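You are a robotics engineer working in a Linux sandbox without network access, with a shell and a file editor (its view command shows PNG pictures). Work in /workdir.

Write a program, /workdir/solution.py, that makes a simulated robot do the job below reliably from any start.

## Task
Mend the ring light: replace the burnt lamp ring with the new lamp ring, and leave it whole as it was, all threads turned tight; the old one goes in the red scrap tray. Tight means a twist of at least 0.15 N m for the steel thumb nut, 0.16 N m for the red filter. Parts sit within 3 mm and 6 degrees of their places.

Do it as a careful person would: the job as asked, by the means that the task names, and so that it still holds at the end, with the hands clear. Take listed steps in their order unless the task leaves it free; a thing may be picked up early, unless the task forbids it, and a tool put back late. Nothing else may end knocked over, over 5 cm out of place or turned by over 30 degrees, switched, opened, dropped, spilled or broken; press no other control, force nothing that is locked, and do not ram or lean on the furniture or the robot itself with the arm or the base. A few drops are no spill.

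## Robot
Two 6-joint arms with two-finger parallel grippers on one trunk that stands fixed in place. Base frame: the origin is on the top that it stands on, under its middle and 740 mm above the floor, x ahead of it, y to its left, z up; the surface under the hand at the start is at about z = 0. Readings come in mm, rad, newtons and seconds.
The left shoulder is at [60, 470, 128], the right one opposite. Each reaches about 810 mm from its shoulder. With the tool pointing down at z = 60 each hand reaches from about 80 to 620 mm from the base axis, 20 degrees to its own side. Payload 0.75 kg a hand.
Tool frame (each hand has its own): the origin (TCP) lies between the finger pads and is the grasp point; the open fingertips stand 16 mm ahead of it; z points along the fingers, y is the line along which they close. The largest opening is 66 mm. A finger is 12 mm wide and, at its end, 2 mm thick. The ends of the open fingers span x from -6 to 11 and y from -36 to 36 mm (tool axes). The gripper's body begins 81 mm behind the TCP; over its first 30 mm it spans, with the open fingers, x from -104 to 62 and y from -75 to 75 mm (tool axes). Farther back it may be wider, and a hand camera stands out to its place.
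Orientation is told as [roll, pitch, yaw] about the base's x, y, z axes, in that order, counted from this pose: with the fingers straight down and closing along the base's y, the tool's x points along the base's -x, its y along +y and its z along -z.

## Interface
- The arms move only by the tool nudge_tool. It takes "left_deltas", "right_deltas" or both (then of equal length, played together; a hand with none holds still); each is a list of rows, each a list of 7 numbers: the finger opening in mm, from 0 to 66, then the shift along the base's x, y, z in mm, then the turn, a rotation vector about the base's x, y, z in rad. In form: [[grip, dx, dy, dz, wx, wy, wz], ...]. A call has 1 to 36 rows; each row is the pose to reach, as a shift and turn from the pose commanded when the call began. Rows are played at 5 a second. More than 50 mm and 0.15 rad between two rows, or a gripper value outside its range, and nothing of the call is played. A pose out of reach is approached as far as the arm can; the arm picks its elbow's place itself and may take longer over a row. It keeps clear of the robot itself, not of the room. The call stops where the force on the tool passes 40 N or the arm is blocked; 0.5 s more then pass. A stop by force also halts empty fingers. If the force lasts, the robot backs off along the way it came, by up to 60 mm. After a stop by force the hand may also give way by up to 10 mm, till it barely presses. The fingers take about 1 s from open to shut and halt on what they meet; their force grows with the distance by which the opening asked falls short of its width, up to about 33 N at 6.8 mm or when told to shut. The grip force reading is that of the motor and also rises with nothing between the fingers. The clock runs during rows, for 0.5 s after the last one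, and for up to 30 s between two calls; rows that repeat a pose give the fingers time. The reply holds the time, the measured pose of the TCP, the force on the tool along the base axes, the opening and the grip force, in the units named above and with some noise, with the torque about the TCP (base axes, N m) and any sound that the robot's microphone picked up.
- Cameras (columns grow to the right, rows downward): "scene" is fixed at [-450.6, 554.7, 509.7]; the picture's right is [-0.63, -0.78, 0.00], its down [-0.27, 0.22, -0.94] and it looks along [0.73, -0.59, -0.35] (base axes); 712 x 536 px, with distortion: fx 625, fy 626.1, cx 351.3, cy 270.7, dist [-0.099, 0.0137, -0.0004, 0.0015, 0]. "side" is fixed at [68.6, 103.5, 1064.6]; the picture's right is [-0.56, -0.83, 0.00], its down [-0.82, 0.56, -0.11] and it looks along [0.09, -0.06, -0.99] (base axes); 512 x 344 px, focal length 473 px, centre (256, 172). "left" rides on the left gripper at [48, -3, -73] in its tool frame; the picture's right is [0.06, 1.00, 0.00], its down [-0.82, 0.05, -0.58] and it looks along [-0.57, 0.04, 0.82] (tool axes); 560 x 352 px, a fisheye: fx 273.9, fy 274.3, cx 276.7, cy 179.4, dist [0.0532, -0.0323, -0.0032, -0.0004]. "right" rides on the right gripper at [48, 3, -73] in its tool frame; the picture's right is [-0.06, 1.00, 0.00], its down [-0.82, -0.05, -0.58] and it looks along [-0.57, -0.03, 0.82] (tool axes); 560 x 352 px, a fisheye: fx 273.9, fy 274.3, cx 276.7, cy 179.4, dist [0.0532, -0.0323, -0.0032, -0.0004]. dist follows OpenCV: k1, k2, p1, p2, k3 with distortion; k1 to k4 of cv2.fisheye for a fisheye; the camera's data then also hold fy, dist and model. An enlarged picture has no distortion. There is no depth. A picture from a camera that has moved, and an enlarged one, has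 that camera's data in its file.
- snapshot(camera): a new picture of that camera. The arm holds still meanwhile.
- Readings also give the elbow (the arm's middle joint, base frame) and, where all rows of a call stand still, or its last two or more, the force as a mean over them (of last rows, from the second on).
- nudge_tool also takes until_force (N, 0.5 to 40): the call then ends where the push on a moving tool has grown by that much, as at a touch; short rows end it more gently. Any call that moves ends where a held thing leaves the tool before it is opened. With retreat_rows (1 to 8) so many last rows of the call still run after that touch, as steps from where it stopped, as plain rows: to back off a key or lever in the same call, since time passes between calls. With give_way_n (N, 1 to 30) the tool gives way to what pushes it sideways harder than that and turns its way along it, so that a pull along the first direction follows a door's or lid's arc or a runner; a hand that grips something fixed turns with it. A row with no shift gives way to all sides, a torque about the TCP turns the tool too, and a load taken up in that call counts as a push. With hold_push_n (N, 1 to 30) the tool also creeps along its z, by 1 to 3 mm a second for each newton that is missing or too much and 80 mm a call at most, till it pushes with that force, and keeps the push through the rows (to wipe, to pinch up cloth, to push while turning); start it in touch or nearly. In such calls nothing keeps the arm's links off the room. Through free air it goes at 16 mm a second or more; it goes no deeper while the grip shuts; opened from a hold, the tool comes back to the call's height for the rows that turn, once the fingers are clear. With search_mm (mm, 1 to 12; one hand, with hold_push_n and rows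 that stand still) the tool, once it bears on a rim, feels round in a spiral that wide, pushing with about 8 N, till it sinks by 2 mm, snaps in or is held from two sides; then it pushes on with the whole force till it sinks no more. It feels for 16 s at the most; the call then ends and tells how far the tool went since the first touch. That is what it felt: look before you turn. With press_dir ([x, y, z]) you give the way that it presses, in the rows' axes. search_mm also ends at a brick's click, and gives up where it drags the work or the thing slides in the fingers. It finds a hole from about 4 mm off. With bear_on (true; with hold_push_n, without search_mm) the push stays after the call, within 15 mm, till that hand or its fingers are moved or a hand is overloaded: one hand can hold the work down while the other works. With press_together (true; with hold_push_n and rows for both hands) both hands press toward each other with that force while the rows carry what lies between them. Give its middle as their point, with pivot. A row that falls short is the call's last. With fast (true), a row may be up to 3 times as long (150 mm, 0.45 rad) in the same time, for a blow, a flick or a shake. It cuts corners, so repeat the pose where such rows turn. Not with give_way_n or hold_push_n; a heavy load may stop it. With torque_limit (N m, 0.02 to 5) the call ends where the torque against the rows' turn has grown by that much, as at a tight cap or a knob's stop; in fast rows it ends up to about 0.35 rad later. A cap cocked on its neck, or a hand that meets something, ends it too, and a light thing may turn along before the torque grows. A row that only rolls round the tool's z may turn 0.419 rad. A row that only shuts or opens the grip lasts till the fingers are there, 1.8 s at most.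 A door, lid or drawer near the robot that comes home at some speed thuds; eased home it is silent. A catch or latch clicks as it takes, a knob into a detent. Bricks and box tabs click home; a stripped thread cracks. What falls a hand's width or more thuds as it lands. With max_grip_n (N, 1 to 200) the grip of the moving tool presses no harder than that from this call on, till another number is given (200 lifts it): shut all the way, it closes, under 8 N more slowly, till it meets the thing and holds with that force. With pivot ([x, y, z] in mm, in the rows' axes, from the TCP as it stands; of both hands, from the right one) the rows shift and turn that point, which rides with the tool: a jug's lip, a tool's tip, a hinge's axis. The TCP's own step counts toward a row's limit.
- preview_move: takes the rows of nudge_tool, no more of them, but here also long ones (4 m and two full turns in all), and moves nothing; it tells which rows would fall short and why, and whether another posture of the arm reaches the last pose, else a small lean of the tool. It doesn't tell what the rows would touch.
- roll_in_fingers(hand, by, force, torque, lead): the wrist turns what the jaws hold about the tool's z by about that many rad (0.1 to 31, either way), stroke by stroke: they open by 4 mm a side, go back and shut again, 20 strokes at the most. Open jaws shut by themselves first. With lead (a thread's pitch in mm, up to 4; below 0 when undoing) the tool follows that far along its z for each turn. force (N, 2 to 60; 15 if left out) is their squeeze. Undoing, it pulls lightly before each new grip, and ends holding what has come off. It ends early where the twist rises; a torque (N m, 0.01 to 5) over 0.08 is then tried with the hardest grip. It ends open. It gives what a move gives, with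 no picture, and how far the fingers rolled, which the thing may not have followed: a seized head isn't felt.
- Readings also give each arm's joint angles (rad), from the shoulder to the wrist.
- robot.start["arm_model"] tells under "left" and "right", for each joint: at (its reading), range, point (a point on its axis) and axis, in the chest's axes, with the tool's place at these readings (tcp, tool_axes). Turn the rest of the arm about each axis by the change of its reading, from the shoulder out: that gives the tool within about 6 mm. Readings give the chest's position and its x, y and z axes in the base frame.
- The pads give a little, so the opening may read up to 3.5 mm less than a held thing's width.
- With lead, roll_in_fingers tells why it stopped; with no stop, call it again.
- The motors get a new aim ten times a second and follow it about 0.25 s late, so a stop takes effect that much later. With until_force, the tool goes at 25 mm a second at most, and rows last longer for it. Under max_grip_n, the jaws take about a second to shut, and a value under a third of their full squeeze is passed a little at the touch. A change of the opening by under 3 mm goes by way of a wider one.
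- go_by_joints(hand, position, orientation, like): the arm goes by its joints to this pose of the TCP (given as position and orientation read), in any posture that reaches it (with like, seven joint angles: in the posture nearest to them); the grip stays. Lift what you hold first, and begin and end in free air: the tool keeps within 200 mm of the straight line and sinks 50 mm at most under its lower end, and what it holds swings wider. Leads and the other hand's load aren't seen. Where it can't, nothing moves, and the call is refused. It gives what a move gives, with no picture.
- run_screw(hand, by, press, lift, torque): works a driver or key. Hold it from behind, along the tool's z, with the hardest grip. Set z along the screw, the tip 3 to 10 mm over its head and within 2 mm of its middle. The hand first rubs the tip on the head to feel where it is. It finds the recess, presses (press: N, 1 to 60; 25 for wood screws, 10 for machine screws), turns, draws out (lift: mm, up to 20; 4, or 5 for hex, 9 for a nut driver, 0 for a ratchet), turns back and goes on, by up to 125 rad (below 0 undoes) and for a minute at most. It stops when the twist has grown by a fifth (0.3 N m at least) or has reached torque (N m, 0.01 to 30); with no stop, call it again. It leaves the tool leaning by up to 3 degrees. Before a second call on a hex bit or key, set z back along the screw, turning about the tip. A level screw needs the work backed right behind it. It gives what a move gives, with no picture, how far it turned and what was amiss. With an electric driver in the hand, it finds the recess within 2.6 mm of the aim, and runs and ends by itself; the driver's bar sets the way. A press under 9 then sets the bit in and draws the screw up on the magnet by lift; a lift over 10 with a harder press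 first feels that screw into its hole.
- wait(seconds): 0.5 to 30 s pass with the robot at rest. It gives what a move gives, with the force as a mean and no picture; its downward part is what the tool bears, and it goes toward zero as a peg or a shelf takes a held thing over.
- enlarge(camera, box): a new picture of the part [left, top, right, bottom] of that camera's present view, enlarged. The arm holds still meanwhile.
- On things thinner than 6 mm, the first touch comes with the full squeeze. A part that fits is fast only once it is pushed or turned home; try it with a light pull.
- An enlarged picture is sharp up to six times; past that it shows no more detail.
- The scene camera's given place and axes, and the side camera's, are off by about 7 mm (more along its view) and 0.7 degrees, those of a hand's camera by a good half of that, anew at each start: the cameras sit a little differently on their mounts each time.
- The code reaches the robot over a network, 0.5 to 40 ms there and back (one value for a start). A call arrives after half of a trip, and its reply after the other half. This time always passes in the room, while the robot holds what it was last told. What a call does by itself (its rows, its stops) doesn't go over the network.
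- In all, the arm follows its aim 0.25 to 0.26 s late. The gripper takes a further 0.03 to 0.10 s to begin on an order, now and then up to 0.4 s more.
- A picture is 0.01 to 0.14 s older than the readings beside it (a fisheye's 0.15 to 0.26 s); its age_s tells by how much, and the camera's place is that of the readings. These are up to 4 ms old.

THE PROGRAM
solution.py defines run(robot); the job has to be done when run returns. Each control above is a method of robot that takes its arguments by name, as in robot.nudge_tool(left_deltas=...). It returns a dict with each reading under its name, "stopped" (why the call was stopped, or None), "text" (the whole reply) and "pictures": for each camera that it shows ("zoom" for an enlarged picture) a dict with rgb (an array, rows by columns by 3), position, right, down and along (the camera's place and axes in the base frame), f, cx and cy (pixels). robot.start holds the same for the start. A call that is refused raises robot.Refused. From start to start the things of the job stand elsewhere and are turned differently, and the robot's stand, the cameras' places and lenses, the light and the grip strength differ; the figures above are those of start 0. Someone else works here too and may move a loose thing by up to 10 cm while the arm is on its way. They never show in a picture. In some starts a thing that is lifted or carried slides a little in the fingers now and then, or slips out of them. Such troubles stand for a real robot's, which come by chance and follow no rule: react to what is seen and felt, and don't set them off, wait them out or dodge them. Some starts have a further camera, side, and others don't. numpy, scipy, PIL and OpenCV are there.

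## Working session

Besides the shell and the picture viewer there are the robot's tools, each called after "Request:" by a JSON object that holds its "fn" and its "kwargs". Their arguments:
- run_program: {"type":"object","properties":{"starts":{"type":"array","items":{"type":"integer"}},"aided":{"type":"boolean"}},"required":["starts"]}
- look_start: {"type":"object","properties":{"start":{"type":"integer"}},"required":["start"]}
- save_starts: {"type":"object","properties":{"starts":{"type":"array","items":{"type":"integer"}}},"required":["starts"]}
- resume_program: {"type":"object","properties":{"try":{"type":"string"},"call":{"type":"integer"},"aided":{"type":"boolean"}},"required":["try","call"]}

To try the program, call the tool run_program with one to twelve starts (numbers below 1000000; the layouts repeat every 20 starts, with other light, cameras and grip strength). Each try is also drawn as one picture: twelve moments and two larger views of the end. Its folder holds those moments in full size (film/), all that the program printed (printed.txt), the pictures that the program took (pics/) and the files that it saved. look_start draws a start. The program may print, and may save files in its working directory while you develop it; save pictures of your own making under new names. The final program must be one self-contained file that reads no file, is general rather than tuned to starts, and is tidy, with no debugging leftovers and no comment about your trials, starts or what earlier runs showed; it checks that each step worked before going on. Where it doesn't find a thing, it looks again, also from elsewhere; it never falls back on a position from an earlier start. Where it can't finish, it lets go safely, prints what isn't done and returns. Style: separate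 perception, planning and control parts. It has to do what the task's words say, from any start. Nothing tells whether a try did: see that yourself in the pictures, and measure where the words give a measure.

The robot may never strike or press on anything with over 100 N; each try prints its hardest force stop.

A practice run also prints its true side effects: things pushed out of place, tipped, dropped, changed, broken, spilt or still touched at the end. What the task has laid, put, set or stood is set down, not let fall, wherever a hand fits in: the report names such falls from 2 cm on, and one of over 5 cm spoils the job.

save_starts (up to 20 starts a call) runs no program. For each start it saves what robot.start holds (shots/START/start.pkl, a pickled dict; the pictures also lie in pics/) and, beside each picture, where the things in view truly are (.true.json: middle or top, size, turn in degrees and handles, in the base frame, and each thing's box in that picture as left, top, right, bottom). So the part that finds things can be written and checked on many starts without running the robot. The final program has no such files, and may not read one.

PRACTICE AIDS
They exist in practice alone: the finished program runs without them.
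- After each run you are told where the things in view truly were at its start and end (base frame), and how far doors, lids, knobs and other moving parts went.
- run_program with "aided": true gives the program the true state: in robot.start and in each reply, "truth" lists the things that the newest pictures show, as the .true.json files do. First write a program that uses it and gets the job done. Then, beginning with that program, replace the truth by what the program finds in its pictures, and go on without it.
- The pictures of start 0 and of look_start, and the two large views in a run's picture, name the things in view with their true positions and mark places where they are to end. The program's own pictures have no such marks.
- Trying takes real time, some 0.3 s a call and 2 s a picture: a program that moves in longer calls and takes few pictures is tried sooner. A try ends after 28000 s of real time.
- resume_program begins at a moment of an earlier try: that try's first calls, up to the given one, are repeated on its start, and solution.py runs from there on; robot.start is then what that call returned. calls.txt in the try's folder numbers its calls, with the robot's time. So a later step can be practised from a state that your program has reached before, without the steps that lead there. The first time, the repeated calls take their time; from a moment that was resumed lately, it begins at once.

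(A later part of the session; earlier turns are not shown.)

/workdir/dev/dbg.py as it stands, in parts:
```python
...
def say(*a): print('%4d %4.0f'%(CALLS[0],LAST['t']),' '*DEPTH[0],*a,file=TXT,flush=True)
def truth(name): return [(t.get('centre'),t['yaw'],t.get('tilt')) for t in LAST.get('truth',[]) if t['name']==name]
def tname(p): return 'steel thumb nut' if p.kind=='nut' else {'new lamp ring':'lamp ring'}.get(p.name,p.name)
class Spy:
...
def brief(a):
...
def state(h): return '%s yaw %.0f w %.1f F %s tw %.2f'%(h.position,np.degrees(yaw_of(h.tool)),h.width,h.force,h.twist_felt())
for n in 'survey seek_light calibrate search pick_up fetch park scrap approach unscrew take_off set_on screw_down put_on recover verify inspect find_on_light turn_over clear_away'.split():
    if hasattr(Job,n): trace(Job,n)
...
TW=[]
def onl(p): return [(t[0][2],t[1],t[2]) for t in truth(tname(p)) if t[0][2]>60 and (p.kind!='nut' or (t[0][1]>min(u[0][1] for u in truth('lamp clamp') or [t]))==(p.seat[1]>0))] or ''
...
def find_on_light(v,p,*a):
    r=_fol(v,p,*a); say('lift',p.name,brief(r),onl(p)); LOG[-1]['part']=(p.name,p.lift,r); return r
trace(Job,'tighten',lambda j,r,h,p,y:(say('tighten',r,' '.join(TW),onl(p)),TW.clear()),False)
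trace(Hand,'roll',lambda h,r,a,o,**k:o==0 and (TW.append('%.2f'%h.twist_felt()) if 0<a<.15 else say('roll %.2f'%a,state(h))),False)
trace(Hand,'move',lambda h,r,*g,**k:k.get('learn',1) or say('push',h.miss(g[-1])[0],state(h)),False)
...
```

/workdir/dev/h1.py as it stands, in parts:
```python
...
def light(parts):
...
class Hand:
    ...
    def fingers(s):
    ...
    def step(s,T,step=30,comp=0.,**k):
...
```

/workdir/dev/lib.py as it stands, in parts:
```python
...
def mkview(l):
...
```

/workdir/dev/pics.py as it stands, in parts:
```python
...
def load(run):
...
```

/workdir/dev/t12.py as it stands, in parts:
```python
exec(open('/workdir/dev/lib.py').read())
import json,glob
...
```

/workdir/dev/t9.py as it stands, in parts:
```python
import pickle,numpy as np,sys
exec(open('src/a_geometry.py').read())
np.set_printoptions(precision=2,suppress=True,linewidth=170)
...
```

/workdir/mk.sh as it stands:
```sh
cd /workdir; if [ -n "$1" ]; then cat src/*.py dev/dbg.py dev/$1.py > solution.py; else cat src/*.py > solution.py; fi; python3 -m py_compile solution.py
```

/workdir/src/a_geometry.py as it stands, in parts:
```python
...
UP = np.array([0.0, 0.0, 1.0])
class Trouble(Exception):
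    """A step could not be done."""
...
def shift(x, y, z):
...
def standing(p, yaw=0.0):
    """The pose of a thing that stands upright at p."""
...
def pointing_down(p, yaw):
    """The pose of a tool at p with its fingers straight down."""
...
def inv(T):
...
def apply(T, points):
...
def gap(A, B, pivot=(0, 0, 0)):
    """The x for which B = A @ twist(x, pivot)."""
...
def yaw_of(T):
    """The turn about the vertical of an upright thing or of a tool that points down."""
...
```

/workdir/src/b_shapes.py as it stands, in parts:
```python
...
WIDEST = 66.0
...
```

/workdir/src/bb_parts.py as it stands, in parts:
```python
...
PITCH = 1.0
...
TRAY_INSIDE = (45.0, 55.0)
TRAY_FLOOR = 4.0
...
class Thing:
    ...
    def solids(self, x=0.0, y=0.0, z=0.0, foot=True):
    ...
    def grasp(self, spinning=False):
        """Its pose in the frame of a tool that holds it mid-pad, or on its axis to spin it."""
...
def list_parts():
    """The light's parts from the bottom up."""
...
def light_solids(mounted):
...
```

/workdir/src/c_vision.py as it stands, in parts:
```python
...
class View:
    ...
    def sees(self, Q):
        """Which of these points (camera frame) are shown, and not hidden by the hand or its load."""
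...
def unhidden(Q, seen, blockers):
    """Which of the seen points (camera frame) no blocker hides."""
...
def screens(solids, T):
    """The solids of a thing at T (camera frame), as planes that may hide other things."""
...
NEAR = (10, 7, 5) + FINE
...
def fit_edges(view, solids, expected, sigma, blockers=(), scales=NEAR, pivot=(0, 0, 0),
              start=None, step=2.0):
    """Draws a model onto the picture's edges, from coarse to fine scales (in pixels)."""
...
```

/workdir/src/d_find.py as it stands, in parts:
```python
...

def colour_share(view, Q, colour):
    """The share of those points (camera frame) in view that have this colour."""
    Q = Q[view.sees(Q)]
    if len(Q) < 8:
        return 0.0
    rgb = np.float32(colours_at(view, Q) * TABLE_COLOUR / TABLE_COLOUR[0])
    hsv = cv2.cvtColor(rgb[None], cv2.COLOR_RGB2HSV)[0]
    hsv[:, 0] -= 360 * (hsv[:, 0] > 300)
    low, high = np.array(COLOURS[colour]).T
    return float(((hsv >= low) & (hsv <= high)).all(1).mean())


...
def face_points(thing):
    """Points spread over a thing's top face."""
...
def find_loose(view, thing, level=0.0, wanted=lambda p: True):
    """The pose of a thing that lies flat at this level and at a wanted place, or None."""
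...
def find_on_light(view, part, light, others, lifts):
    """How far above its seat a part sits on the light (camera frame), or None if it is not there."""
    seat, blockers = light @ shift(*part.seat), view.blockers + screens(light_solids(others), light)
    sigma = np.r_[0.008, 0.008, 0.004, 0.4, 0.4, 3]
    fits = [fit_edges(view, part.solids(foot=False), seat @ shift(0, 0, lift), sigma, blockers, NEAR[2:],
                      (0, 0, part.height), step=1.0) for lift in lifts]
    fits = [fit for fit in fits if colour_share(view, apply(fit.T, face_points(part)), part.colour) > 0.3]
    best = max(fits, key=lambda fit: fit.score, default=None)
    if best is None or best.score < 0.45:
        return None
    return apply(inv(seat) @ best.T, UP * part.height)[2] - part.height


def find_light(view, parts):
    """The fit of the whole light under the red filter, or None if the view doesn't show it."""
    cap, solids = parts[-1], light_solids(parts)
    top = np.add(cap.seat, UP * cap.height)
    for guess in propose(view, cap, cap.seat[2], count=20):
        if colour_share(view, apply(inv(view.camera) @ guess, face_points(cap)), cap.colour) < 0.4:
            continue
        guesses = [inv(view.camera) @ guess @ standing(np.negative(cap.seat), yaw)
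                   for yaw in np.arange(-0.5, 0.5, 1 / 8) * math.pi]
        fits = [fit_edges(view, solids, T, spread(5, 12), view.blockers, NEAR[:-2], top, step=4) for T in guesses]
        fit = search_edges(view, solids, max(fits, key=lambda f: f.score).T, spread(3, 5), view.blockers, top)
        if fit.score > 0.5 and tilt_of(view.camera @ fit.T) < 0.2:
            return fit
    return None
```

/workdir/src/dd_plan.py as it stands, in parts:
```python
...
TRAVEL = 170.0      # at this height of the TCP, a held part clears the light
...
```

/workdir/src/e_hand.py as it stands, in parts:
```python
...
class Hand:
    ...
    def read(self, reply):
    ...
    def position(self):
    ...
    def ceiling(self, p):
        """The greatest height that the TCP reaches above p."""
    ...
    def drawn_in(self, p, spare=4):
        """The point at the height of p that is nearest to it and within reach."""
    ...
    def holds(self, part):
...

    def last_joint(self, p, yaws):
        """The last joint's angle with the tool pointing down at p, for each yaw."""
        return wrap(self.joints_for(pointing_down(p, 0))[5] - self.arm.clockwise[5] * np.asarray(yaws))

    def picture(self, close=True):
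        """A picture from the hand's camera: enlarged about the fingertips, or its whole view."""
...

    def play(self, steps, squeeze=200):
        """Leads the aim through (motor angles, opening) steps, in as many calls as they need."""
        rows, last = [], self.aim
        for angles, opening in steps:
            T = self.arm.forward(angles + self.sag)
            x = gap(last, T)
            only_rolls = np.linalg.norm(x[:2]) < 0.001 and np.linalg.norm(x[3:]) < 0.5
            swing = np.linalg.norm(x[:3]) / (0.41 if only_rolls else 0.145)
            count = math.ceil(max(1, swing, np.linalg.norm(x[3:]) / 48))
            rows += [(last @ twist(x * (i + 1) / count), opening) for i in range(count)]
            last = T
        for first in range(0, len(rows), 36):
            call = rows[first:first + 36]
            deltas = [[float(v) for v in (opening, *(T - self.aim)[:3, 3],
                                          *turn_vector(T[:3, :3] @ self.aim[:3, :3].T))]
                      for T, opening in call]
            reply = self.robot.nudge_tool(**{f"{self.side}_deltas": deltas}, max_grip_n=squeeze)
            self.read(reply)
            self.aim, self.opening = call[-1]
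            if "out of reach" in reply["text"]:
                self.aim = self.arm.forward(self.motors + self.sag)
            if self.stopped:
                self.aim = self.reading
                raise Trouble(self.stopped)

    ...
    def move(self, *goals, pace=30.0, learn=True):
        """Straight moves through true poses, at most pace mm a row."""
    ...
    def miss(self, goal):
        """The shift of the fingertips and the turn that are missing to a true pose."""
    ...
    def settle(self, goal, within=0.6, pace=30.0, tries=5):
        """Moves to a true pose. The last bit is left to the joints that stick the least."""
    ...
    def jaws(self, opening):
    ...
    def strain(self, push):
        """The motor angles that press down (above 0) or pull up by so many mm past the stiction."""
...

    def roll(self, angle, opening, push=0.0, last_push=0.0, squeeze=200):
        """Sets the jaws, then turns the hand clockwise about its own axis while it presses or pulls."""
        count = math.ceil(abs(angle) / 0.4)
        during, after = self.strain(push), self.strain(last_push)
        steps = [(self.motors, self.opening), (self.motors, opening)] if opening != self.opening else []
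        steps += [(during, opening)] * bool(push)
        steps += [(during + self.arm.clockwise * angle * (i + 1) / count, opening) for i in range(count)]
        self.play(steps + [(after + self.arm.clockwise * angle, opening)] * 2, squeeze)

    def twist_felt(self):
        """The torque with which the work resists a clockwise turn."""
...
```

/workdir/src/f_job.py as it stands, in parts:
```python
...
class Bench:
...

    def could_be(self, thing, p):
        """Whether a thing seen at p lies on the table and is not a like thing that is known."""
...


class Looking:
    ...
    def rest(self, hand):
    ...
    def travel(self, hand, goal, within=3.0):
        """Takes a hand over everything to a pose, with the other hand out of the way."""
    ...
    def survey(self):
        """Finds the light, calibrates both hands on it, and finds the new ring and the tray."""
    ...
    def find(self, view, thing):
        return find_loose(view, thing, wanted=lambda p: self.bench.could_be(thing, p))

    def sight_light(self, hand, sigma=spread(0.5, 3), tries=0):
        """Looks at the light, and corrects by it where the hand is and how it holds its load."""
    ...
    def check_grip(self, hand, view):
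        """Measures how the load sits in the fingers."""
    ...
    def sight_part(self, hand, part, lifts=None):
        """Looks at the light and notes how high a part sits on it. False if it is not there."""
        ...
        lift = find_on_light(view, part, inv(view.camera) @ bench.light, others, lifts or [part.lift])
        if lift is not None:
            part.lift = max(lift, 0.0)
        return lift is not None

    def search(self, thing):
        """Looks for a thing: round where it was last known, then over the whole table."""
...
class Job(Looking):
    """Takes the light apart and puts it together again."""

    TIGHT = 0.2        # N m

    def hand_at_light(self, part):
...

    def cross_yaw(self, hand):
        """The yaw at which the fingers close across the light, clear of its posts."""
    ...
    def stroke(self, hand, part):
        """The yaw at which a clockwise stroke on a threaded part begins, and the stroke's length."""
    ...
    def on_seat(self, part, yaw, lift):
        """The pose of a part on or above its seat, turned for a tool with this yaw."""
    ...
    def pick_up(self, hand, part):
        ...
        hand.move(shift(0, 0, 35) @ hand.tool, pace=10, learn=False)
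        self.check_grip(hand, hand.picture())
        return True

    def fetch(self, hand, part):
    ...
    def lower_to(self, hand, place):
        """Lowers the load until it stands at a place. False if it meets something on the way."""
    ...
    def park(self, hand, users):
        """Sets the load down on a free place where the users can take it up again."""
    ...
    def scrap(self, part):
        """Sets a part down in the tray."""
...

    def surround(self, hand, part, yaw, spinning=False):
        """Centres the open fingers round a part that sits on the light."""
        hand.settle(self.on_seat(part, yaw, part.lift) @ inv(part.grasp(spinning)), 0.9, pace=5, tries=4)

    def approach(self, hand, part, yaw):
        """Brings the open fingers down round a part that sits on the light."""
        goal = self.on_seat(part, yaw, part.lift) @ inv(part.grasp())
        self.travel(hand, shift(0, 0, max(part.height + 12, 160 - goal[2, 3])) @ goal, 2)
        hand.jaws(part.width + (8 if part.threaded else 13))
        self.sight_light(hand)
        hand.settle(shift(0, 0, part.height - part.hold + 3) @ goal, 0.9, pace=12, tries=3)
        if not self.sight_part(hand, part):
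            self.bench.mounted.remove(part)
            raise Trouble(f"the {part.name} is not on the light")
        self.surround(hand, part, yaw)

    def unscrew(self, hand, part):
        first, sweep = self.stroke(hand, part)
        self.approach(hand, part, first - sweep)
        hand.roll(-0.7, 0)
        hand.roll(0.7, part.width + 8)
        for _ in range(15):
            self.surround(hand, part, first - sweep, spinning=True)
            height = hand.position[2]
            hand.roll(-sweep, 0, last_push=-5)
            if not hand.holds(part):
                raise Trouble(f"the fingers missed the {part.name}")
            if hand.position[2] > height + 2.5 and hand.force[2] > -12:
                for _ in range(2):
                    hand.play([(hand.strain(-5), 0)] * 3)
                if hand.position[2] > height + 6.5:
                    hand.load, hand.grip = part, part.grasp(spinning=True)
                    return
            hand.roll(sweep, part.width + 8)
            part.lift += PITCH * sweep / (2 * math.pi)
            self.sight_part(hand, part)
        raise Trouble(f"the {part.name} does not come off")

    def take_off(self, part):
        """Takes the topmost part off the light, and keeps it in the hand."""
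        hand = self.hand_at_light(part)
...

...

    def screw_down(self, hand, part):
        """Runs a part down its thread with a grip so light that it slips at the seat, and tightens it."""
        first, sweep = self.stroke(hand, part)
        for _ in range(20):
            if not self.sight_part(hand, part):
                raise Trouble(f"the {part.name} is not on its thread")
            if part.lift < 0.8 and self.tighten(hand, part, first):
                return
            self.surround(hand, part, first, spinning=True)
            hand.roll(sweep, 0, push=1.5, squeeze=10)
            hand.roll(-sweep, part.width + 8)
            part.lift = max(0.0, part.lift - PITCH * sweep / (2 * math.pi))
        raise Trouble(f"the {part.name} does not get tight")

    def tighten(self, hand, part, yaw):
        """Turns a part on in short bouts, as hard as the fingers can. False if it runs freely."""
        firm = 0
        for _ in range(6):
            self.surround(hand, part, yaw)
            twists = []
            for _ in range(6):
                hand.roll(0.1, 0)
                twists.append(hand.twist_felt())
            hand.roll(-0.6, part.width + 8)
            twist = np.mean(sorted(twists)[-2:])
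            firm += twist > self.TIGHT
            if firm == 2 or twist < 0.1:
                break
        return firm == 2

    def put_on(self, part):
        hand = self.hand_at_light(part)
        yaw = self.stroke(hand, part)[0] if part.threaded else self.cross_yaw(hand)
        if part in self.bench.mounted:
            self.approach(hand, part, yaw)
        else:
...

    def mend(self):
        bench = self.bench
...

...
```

Request:
{"fn": "run_program", "kwargs": {"starts": [1,7,8], "aided": true}}

```text
start 1: the program ran to its end; ended at 330 s after 195 calls; force stops 0; side effects: none; picture: runs/015_start1/film.png
truly, at the start (base frame, mm): lamp ring middle [226.0, -146.0, 7.0], turned -85.0 degrees; reflector ring middle [260.0, 30.0, 82.0], turned -90.0 degrees; diffuser ring middle [260.0, 30.0, 93.0], turned -90.0 degrees; polariser ring middle [260.0, 30.0, 103.0], turned -90.0 degrees; lamp clamp middle [260.0, 30.0, 113.0], turned -90.0 degrees; steel thumb nut middle [260.0, 73.0, 125.0], turned -90.0 degrees; steel thumb nut middle [260.0, -13.0, 125.0], turned -90.0 degrees; red filter middle [260.0, 30.0, 124.0], turned -90.0 degrees; burnt lamp ring middle [260.0, 30.0, 69.0], turned -90.0 degrees; red scrap tray top [230.0, -270.0, 4.0], turned -90.0 degrees; ring light leaflet middle [443.0, 60.0, 133.0], turned -97.0 degrees; scrap tray middle [230.0, -270.0, 14.0], turned -90.0 degrees
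truly, at the end (base frame, mm): lamp ring middle [226.0, -146.0, 7.0], turned -85.0 degrees; reflector ring middle [260.0, 30.0, 82.0], turned -90.0 degrees; diffuser ring middle [260.0, 30.0, 93.0], turned -90.0 degrees; polariser ring middle [260.0, 30.0, 103.0], turned -90.0 degrees; lamp clamp middle [260.0, 30.0, 113.0], turned -90.0 degrees; steel thumb nut middle [260.0, 73.0, 129.0], turned -52.0 degrees; steel thumb nut middle [260.0, -13.0, 125.0], turned -90.0 degrees; red filter middle [260.0, 30.0, 124.0], turned -58.0 degrees; burnt lamp ring middle [260.0, 30.0, 69.0], turned -90.0 degrees; red scrap tray top [230.0, -270.0, 4.0], turned -90.0 degrees; ring light leaflet middle [443.0, 60.0, 133.0], turned -97.0 degrees; scrap tray middle [230.0, -270.0, 14.0], turned -90.0 degrees; pen pot middle [600.0, -470.0, 49.0], turned -90.0 degrees
CRASH Trouble('the left thumb nut is not on its thread')

start 7: the program ran to its end; ended at 488 s after 287 calls; force stops 1, the hardest at 42 N; side effects: none; picture: runs/015_start7/film.png
truly, at the start (base frame, mm): lamp ring middle [323.0, -118.0, 7.0], turned -15.0 degrees; reflector ring middle [360.0, 30.0, 82.0], turned -90.0 degrees; diffuser ring middle [360.0, 30.0, 93.0], turned -90.0 degrees; polariser ring middle [360.0, 30.0, 103.0], turned -90.0 degrees; lamp clamp middle [360.0, 30.0, 113.0], turned -90.0 degrees; steel thumb nut middle [360.0, 73.0, 125.0], turned -90.0 degrees; steel thumb nut middle [360.0, -13.0, 125.0], turned -90.0 degrees; red filter middle [360.0, 30.0, 124.0], turned -90.0 degrees; burnt lamp ring middle [360.0, 30.0, 69.0], turned -90.0 degrees; red scrap tray top [259.0, 2.0, 4.0], turned -87.0 degrees; scrap tray middle [259.0, 2.0, 14.0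], turned -87.0 degrees; ring light leaflet middle [545.0, -26.0, 133.0], turned -103.0 degrees
truly, at the end (base frame, mm): lamp ring middle [323.0, -118.0, 7.0], turned -15.0 degrees; reflector ring middle [360.0, 30.0, 82.0], turned -90.0 degrees; diffuser ring middle [360.0, 30.0, 93.0], turned -90.0 degrees; polariser ring middle [360.0, 30.0, 103.0], turned -90.0 degrees; lamp clamp middle [360.0, 30.0, 113.0], turned -90.0 degrees; steel thumb nut middle [360.0, 73.0, 125.0], turned -176.0 degrees; steel thumb nut middle [360.0, -13.0, 125.0], turned -90.0 degrees; red filter middle [360.0, 30.0, 124.0], turned 54.0 degrees; burnt lamp ring middle [360.0, 30.0, 69.0], turned -90.0 degrees; red scrap tray top [259.0, 2.0, 4.0], turned -87.0 degrees; ring light leaflet middle [545.0, -26.0, 133.0], turned -103.0 degrees; scrap tray middle [259.0, 2.0, 14.0], turned -87.0 degrees
CRASH Trouble('stopped in row 6 (left hand): the force on the tool passed its limit at 42 N (the readings are from after the stop); the commanded pose is now the measured one')

start 8: the program ran to its end; ended at 526 s after 308 calls; force stops 0; side effects: none; picture: runs/015_start8/film.png
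truly, at the start (base frame, mm): lamp ring middle [279.0, -201.0, 7.0], turned -133.0 degrees; reflector ring middle [360.0, -20.0, 82.0], turned -90.0 degrees; diffuser ring middle [360.0, -20.0, 93.0], turned -90.0 degrees; polariser ring middle [360.0, -20.0, 103.0], turned -90.0 degrees; lamp clamp middle [360.0, -20.0, 113.0], turned -90.0 degrees; steel thumb nut middle [360.0, 23.0, 125.0], turned -90.0 degrees; steel thumb nut middle [360.0, -63.0, 125.0], turned -90.0 degrees; red filter middle [360.0, -20.0, 124.0], turned -90.0 degrees; burnt lamp ring middle [360.0, -20.0, 69.0], turned -90.0 degrees; red scrap tray top [330.0, -320.0, 4.0], turned -90.0 degrees; scrap tray middle [330.0, -320.0, 14.0], turned -90.0 degrees; ring light leaflet middle [619.0, 15.0, 133.0], turned -94.0 degrees
truly, at the end (base frame, mm): lamp ring middle [279.0, -201.0, 7.0], turned -133.0 degrees; reflector ring middle [360.0, -20.0, 82.0], turned -90.0 degrees; diffuser ring middle [360.0, -20.0, 93.0], turned -90.0 degrees; polariser ring middle [360.0, -20.0, 103.0], turned -90.0 degrees; lamp clamp middle [360.0, -20.0, 113.0], turned -90.0 degrees; steel thumb nut middle [360.0, 23.0, 125.0], turned 162.0 degrees; steel thumb nut middle [360.0, -63.0, 125.0], turned -90.0 degrees; red filter middle [360.0, -20.0, 124.0], turned -73.0 degrees; burnt lamp ring middle [360.0, -20.0, 69.0], turned -90.0 degrees; red scrap tray top [330.0, -320.0, 4.0], turned -90.0 degrees; ring light leaflet middle [619.0, 15.0, 133.0], turned -94.0 degrees; scrap tray middle [330.0, -320.0, 14.0], turned -90.0 degrees
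```

```bash
cd /workdir && for s in 1 7 8; do echo == $s; grep -E "lift|STOP|TEXT|tighten|> (unscrew|screw_down)|!" runs/015_start$s/log.txt | sed -e 's/stopped in //' -e 's/; the commanded.*//' -E -e 's/^ *([0-9]+) +[0-9]+ +lift [a-z ]*(None|-?[0-9.]+) \[\(([0-9]+).0, (-?[0-9]+).0, [0-9]+\)\]/\1:\2|\3,\4/' | awk '/^[0-9]+:/{printf "%s ",$0;next}{print ""; print}' | grep -v '^$' | cut -c1-330; done
```

```text
== 1
  13   25   > unscrew left red filter
20:-0.61|124,-90 31:0.52|124,74 38:0.88|125,-163 41:1.25|125,-37 45:1.53|125,82 49:1.91|126,-160 
  69  106   > screw_down left red filter
70:1.76|126,-40 75:1.36|126,-160 79:0.97|125,78 86:0.78|125,-43 
  96  146    tighten False 0.06 0.04 0.04 0.02 0.04 0.07 [(125.0, -75.0, 0)]
100:0.83|125,165 105:0.27|124,45 
 113  173    tighten False 0.08 0.02 0.04 0.01 -0.03 0.04 [(124.0, 12.0, 0)]
118:-0.09|124,-49 
 134  203    tighten True 0.29 0.33 0.37 0.34 0.39 0.44 0.28 0.26 0.31 0.33 0.43 0.45 [(124.0, -58.0, 0)]
136:-0.41|124,-58 
 136  204   > unscrew left left thumb nut
141:0.31|125,-90 150:0.86|126,-108 155:1.63|126,-167 158:2.54|127,133 161:3.46|128,72 165:4.48|129,11 168:5.21|130,-46 171:6.15|131,-107 
 185  307   > screw_down left left thumb nut
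186:5.59|131,-165 191:4.73|130,-110 195:None|129,-52 
 195  330   ! screw_down the left thumb nut is not on its thread
== 7
  13   26   > unscrew left red filter
20:0.15|124,-90 30:0.62|124,70 36:0.96|125,-170 40:1.23|125,-50 46:1.54|125,71 53:1.86|126,-167 60:2.19|126,-46 
  82  124   > screw_down left red filter
83:2.26|126,75 88:1.52|126,-47 94:1.32|125,-166 99:0.77|125,74 
 110  166    tighten False 0.04 0.05 0.04 0.05 0.02 0.02 [(125.0, 40.0, 0)]
117:0.41|125,-72 
 128  191    tighten False 0.06 0.03 0.01 0.04 0.05 0.05 [(124.0, -105.0, 0)]
133:0.08|124,135 
 144  214    tighten False 0.03 0.05 0.03 0.01 0.05 0.06 [(124.0, 101.0, 0)]
151:-0.22|124,63 
 170  250    tighten True 0.27 0.27 0.27 0.43 0.45 0.46 0.42 0.30 0.22 0.22 0.28 0.42 [(124.0, 54.0, 0)]
172:0.94|124,54 
 172  251   > unscrew left left thumb nut
177:0.13|125,-90 187:1.11|126,-109 192:1.83|126,-166 196:2.72|127,140 202:3.49|128,84 205:4.56|129,27 208:5.48|130,-33 211:6.44|131,-93 
 231  364   > screw_down left left thumb nut
232:6.17|131,-150 238:5.70|130,-97 242:4.74|129,-39 249:3.96|128,22 254:3.22|127,81 257:2.55|127,142 260:1.70|126,-158 267:0.85|125,-99 272:0.55|125,-178 
 283  479    tighten False 0.02 0.04 -0.06 0.02 -0.00 -0.04 [(125.0, -178.0, 0)]
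 287  488    STOPPED row 6 (left hand): the force on the tool passed its limit at 42 N (the readings are from after the stop)
 287  488    TEXT stops so far: 1, the hardest at 42 N
 287  488    ! move row 6 (left hand): the force on the tool passed its limit at 42 N (the readings are from after the stop)
== 8
  14   30   > unscrew right red filter
22:-0.17|124,-90 32:0.54|124,71 39:1.13|125,-165 43:1.60|125,-43 47:2.00|125,79 54:2.36|126,-161 
  70  109   > screw_down right red filter
71:1.91|126,-40 78:1.80|126,-163 82:1.55|125,77 86:1.32|125,-46 90:0.98|125,-166 95:0.73|124,74 
 105  165    tighten False 0.05 0.04 0.05 0.08 0.06 0.06 [(124.0, 43.0, 0)]
110:0.35|124,-58 
 128  198    tighten True 0.21 0.26 0.29 0.24 0.25 0.34 0.42 0.37 0.32 0.28 0.25 0.25 [(124.0, -73.0, 0)]
130:-0.44|124,-73 
 139  223   > unscrew left left thumb nut
148:-0.08|125,-90 159:1.01|126,-106 165:1.78|126,-159 169:2.61|127,142 173:3.45|128,82 177:4.33|129,22 181:5.29|130,-38 185:6.08|131,-98 
 208  350   > screw_down left left thumb nut
209:6.02|131,-158 216:4.85|130,-101 221:3.96|129,-41 226:3.19|128,19 233:2.22|127,79 236:1.30|127,139 243:0.65|126,-161 
 251  437    tighten False 0.04 0.05 0.04 0.05 0.03 0.07 [(126.0, 168.0, 0)]
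257:-0.29|125,-131 
 266  462    tighten False 0.02 0.05 0.03 0.03 0.03 0.07 [(125.0, -160.0, 0)]
273:-0.33|125,171 
 306  524    tighten True 0.04 0.12 0.11 0.12 0.10 0.10 0.29 0.33 0.34 0.33 0.28 0.24 0.16 0.25 0.33 0.33 0.32 0.24 [(125.0, 162.0, 0)]
308:0.07|125,162 
```

```bash
cd /workdir && awk '$1>=258' runs/015_start7/log.txt | cut -c1-150 | head -30; python3 dev/pics.py 015_start7 0.6 260 267 272; cp v/a.png v/b.png;  python3 dev/pics.py 015_start1 0.6 186 191 195; python3 mont.py v/a.png 1 1 v/a.png v/b.png
```

```text
 258  429    roll 5.30 [347.6  72.8 138.1] yaw 157 w 22.7 F [-2.2  3.6 -2.7] tw 0.04
 260  433    sight 0.74 [-0.  -0.   0.   0.  -0.1 -0. ]
 260  433    lift left thumb nut 1.70 [(126.0, -158.0, 0)]
 264  438    settle 0.9 False [0.5 0.4 1.6]
 265  443    roll 5.30 [346.4  73.  138.4] yaw 157 w 22.6 F [ 0.  -0.8 -1.1] tw 0.06
 267  448    sight 0.68 [-0.   0.1 -0.1  0.2  0.2  0. ]
 267  448    lift left thumb nut 0.85 [(125.0, -99.0, 0)]
 269  450    settle 0.9 True [ 0.2  0.1 -0. ]
 270  455    roll 5.30 [359.2  70.5 140.3] yaw 160 w 18.7 F [ 12.9 -15.  -13.5] tw 0.35
 272  460    sight 0.70 [ 0.   0.1  0.  -0.7 -0.4  0.5]
 272  460    lift left thumb nut 0.55 [(125.0, -178.0, 0)]
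 276  470    settle 0.9 False [-22.5 -21.6  -3.1]
 283  479    tighten False 0.02 0.04 -0.06 0.02 -0.00 -0.04 [(125.0, -178.0, 0)]
 287  488    STOPPED stopped in row 6 (left hand): the force on the tool passed its limit at 42 N (the readings are from after the stop); the commande
 287  488    TEXT stops so far: 1, the hardest at 42 N
 287  488    ! move stopped in row 6 (left hand): the force on the tool passed its limit at 42 N (the readings are from after the stop); the commanded
 287  488  Trouble('stopped in row 6 (left hand): the force on the tool passed its limit at 42 N (the readings are from after the stop); the commanded
 287  488  cpu 24.480469033000002
```

View /workdir/v/a.png

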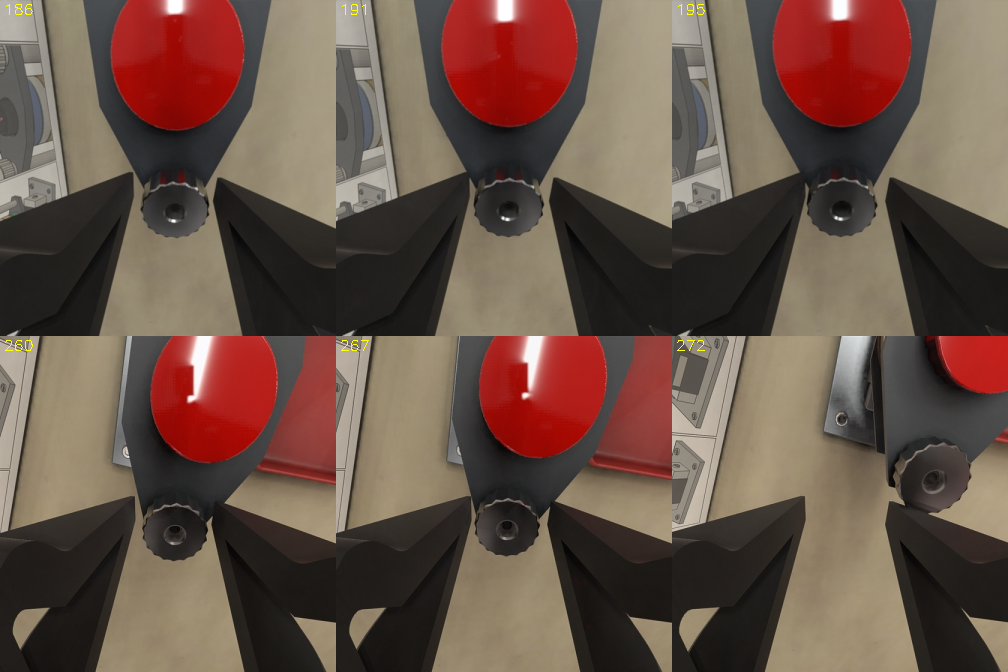

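```bash
cd /workdir && cat >> dev/lib.py <<'E'
sys.path.insert(0,'/workdir/dev'); import pics
def logview(l):
    l['rgb']=pics.rgb(l); v=mkview(l); v.camera=l['cam']; v.table=l['table']; v.blockers=list(v.fingers)
    if l['load']: v.blockers+=screens(ALL[l['load']].solids(),inv(l['M'])@l['grip'])
    return v
ALL={p.name:p for p in list_parts()}; ALL['new lamp ring']=replace(ALL['burnt lamp ring'],name='new lamp ring',colour='green')
E
cat > dev/t20.py <<'E'
exec(open('/workdir/dev/lib.py').read())
from collections import defaultdict
R=defaultdict(list)
for run in sys.argv[1:]:
  for l in pics.load(run):
    if 'T' not in l or l['load'] or l['model']: continue
    v=logview(l); M=[ALL[n] for n in l['mounted']]
    names=list(ALL)[:8]
    cand=[(M[-1],True)] if M else []
    nxt=[ALL[n] for n in names if n not in l['mounted']]
    if nxt and not 'new lamp ring' in l['mounted']: cand.append((nxt[0],False))
    if 'part' in l: cand=[(ALL[l['part'][0]],True)]
    for part,there in cand:
        others=[m for m in M if m is not part]; light=l['T']
        seat, blockers = light @ shift(*part.seat), v.blockers + screens(light_solids(others), light)
        sigma = np.r_[0.008, 0.008, 0.004, 0.4, 0.4, 3]
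        lifts=[l['part'][1]] if 'part' in l else [0] if there else np.arange(0,part.entry+1,4)
        fits = [fit_edges(v, part.solids(foot=False), seat @ shift(0, 0, lift), sigma, blockers, NEAR[2:],(0, 0, part.height), step=1.0) for lift in lifts]
        f=max(fits,key=lambda f:f.score); R[part.name.replace('left ','').replace('right ',''),there].append((f.score,colour_share(v,apply(f.T,face_points(part)),part.colour),apply(inv(seat) @ f.T, UP * part.height)[2] - part.height if 'part' not in l else 0))
for k in sorted(R):
    a=np.array(R[k]); print(k,len(a),'score',np.percentile(a[:,0],[0,10,50,100]),'col',np.percentile(a[:,1],[0,10,50,100]),'lift',np.percentile(a[:,2],[0,100]))
E
python3 dev/t20.py 014_start0 014_start1 014_start3 014_start7 015_start1 015_start7 015_start8
```

```text
('burnt lamp ring', True) 8 score [0.61 0.62 0.69 0.75] col [0.27 0.27 0.29 0.34] lift [-0.01  1.45]
('diffuser ring', False) 8 score [0.57 0.58 0.68 0.79] col [0.   0.   0.   0.03] lift [-9.94 -8.17]
('diffuser ring', True) 8 score [0.47 0.5  0.62 0.72] col [0.27 0.34 0.51 0.62] lift [0.71 1.32]
('lamp clamp', False) 8 score [0.18 0.19 0.24 0.36] col [0.24 0.25 0.28 0.38] lift [-8.8   6.96]
('lamp clamp', True) 8 score [0.87 0.87 0.88 0.91] col [1. 1. 1. 1.] lift [0.06 0.21]
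('polariser ring', False) 8 score [0.47 0.5  0.61 0.72] col [0. 0. 0. 0.] lift [-9.19 -8.53]
('polariser ring', True) 8 score [0.73 0.75 0.79 0.82] col [0.49 0.5  0.59 0.73] lift [0.24 0.86]
('red filter', False) 8 score [0.01 0.01 0.01 0.1 ] col [0. 0. 0. 0.] lift [-1.2  13.75]
('red filter', True) 93 score [0.64 0.67 0.76 0.91] col [0.09 0.82 1.   1.  ] lift [-0.31  1.13]
('reflector ring', False) 8 score [0.13 0.14 0.24 0.52] col [0. 0. 0. 0.] lift [-12.57   1.66]
('reflector ring', True) 8 score [0.6  0.64 0.74 0.81] col [0.32 0.37 0.47 0.6 ] lift [-0.19  1.26]
('thumb nut', False) 16 score [0.   0.   0.09 0.4 ] col [0.  0.  0.5 1. ] lift [-3.96  0.42]
('thumb nut', True) 62 score [0.45 0.49 0.55 0.64] col [0.83 0.91 1.   1.  ] lift [-0.54  0.26]
```

```bash
cd /workdir && cat > dev/ed.py <<'E'
def sub(f,a,b):
    s=open(f).read(); assert s.count(a)==1,(f,a,s.count(a)); open(f,'w').write(s.replace(a,b))
def between(f,a,b,new):
    s=open(f).read(); i=s.index(a); j=s.index(b,i) if b else len(s); open(f,'w').write(s[:i]+new+s[j:])
H='src/e_hand.py'; J='src/f_job.py'; P='src/dd_plan.py'; B='src/bb_parts.py'; F='src/d_find.py'; V='src/c_vision.py'; D='dev/dbg.py'; G='src/a_geometry.py'; S='src/b_shapes.py'
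E
python3 - <<'E'
exec(open('dev/ed.py').read())
sub(F,'''def colour_share(view, Q, colour):
    """The share of those points (camera frame) in view that have this colour."""
    Q = Q[view.sees(Q)]
''','''def colour_share(view, Q, colour, blockers=()):
    """The share of those points (camera frame) in view that have this colour."""
    Q = Q[unhidden(Q, view.sees(Q), blockers)]
''')
between(F,"    fits = [fit for fit in fits if colour_share(view, apply(fit.T","def find_light(",'''    for fit in sorted(fits, key=lambda fit: -fit.score):
        lift = apply(inv(seat) @ fit.T, UP * part.height)[2] - part.height
        colour = colour_share(view, apply(fit.T, face_points(part)), part.colour, blockers)
        if fit.score > 0.42 and colour > 0.2 and lift > -2.5:
            return max(lift, 0.0)
    return None


''')
sub(H,"def play(self, steps, squeeze=200):","def play(self, steps):")
sub(H,", max_grip_n=squeeze)",")")
sub(H,", last_push=0.0, squeeze=200):",", last_push=0.0):")
sub(H,"* 2, squeeze)","* 2)")
sub(H,'''        steps += [(during, opening)] * bool(push)
''','''        steps += [(during, opening)] * (push != 0 and opening != self.opening)
''')
sub(H,'''    def last_joint(''','''    def holds_well(self):
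        """Whether the load still sits deep and straight between the fingers."""
        x = gap(self.load.grasp(), self.grip, UP * self.load.hold)
        bite = self.load.height - self.load.hold + x[5]
        return bite > 2.5 and np.linalg.norm(x[:2]) < 0.15 and abs(x[4]) < 7

    def last_joint(''')
sub(J,'''        if lift is not None:
            part.lift = max(lift, 0.0)
''','''        if lift is not None:
            part.lift = lift if lifts else 0.4 * part.lift + 0.6 * lift
''')
sub(J,'''        return find_loose(view, thing, wanted=lambda p: self.bench.could_be(thing, p))
''','''        def wanted(p):
            return self.bench.could_be(thing, p)

        found = find_loose(view, thing, 0.0, wanted)
        if found is not None and thing.kind != "tray" and self.bench.in_tray(found[:3, 3]):
            return find_loose(view, thing, TRAY_FLOOR, wanted)
        return found
''')
sub(J,'''    def could_be(''','''    def in_tray(self, p):
        return self.tray.place is not None and (abs(apply(inv(self.tray.place), p)[:2]) < TRAY_INSIDE).all()

    def could_be(''')
sub(J,'''        self.check_grip(hand, hand.picture())
        return True
''','''        self.check_grip(hand, hand.picture())
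        return hand.holds_well() or not self.lower_to(hand, standing(found[:3, 3], yaw))
''')
between(J,"    def surround(","    def take_off(",'''    def surround(self, hand, part, yaw, spinning=False):
        """Centres the open fingers round a part that sits on the light."""
        goal = self.on_seat(part, yaw, part.lift) @ inv(part.grasp(spinning))
        if np.linalg.norm(hand.miss(goal)[0][:2]) < 7:
            hand.settle(goal, 0.9, pace=5, tries=4)
        if np.linalg.norm(hand.miss(goal)[0]) > 6:
            raise Trouble(f"the fingers do not get round the {part.name}")

    def approach(self, hand, part, yaw):
        """Brings the open fingers down round a part that sits on the light."""
        goal = self.on_seat(part, yaw, part.lift) @ inv(part.grasp())
        self.travel(hand, shift(0, 0, max(part.height + 12, 160 - goal[2, 3])) @ goal, 2)
        hand.jaws(part.width + (8 if part.threaded else 13))
        self.sight_light(hand)
        hand.settle(shift(0, 0, part.height - part.hold + 3) @ goal, 0.9, pace=12, tries=3)
        self.sight_part(hand, part)
        self.surround(hand, part, yaw)

    def spin(self, hand, part, angle, **pushes):
        """Grips a threaded part and turns it. Returns the twist that is felt at the end."""
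        hand.roll(angle, 0, **pushes)
        part.lift = max(0.0, part.lift - PITCH * angle / (2 * math.pi))
        off_axis = np.linalg.norm((hand.position - self.bench.seat(part)[:3, 3])[:2])
        if not hand.holds(part) or off_axis > 7:
            raise Trouble(f"the fingers are off the {part.name}")
        return hand.twist_felt()

    def unscrew(self, hand, part):
        first, sweep = self.stroke(hand, part)
        self.approach(hand, part, first - sweep)
        self.spin(hand, part, -0.7)
        hand.roll(0.7, part.width + 8)
        for _ in range(15):
            self.surround(hand, part, first - sweep, spinning=True)
            height = hand.position[2]
            self.spin(hand, part, -sweep, last_push=-5)
            if hand.position[2] > height + 2.5 and hand.force[2] > -12:
                for _ in range(2):
                    hand.play([(hand.strain(-5), 0)] * 3)
                if hand.position[2] > height + 6.5:
                    hand.load, hand.grip = part, part.grasp(spinning=True)
                    return
            hand.roll(sweep, part.width + 8)
            self.sight_part(hand, part)
        raise Trouble(f"the {part.name} does not come off")

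''')
between(J,"    def screw_down(","    def put_on(",'''    def screw_down(self, hand, part):
        """Runs a part down its thread and tightens it. Near the seat it goes by short steps."""
        first, sweep = self.stroke(hand, part)
        for _ in range(20):
            self.sight_part(hand, part)
            self.surround(hand, part, first, spinning=True)
            free = np.clip((part.lift - 1.3) / PITCH * 2 * math.pi, 0, sweep)
            turned, twist = 0.0, 0.0
            while turned < sweep - 0.25 and twist < self.SNUG:
                angle = max(0.3, free - turned)
                twist = self.spin(hand, part, angle, push=1.5, last_push=1.5 * (part.lift > 1))
                turned += angle
            hand.roll(-turned, part.width + 8)
            if twist >= self.SNUG:
                self.sight_part(hand, part)
                if part.lift > 1.4:
                    say('COCKED?',part.lift,twist)
                elif self.tighten(hand, part, first):
                    return
        raise Trouble(f"the {part.name} does not get tight")

    def tighten(self, hand, part, yaw):
        """Turns a part on in short bouts, as hard as the fingers can. False if it runs freely."""
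        firm = 0
        for _ in range(6):
            self.surround(hand, part, yaw)
            twists = [self.spin(hand, part, 0.1) for _ in range(6)]
            hand.roll(-0.6, part.width + 8)
            twist = np.mean(sorted(twists)[-2:])
            firm += twist > self.TIGHT
            if firm == 2 or twist < 0.1:
                break
        return firm == 2

''')
sub(J,"    TIGHT = 0.2        # N m","    SNUG = 0.13         # N m: a thread has met its seat\n    TIGHT = 0.2         # N m: what the threads need, and the wrist's own friction")
between(J,"    def mend(",None,'''    def dismantle(self, part):
        if part in self.bench.mounted:
            self.take_off(part)
        for hand in self.hands:
            if hand.load is part:
                self.park(hand, [hand])

    def discard(self, part):
        if part in self.bench.mounted:
            self.take_off(part)
        self.scrap(part)

    # ---- the whole job

    def recover(self, part):
        """Gets the hands clear after a mishap, and finds out where the part is."""
        for hand in self.hands:
            if hand.load and not hand.holds(hand.load):
                hand.load = None
            if not hand.load and hand.opening < part.width + 8:
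                hand.jaws(part.width + 8)
            if hand.position[2] < TRAVEL - 15:
                p = hand.position
                hand.move(pointing_down(np.r_[p[:2], min(TRAVEL, hand.ceiling(p))], yaw_of(hand.tool)), pace=10, learn=False)
        if part.place is None and all(hand.load is not part for hand in self.hands):
            self.locate(part)

    def locate(self, part):
        """Looks for a part on the light, and then on the table."""
        hand, mounted = self.hand_at_light(part), self.bench.mounted
        if part in mounted:
            mounted.remove(part)
        self.travel(hand, pointing_down(hand.drawn_in(self.bench.seat(part)[:3, 3] * [1, 1, 0] + UP * TRAVEL), self.cross_yaw(hand)), 4)
        hand.jaws(WIDEST)
        if self.sight_part(hand, part, list(np.arange(0, part.entry + 3, 3.0))):
            mounted.append(part)
        else:
            self.search(part)

    def attempt(self, step, part):
        """Does a step, and takes it up again from what is found if something goes amiss."""
        for left in range(4, -1, -1):
            try:
                if left < 4:
                    self.recover(part)
                return step(part)
            except Trouble as trouble:
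                if not left:
                    raise
                print(f"Trying again: {trouble}.")

    def mend(self):
        bench = self.bench
        burnt, *kept = bench.parts
        self.survey()
        for part in reversed(kept):
            self.attempt(self.dismantle, part)
        self.attempt(self.discard, burnt)
        for part in (bench.new_ring, *kept):
            self.attempt(self.put_on, part)
        for hand in self.hands:
            self.rest(hand)


def run(robot):
    Job(robot).mend()
''')
sub(D,"put_on recover verify","put_on recover locate verify")
sub(D,"(TW.append('%.2f'%h.twist_felt()) if 0<a<.15 else","(TW.append('%.2f'%h.twist_felt()) if 0<a<.31 else")
sub(D,"say('lift',p.name,brief(r),onl(p));","say('lift',p.name,brief(r),onl(p),' '.join(TW)); TW.clear();")
E
sh mk.sh full
```

```text
(no output)
```

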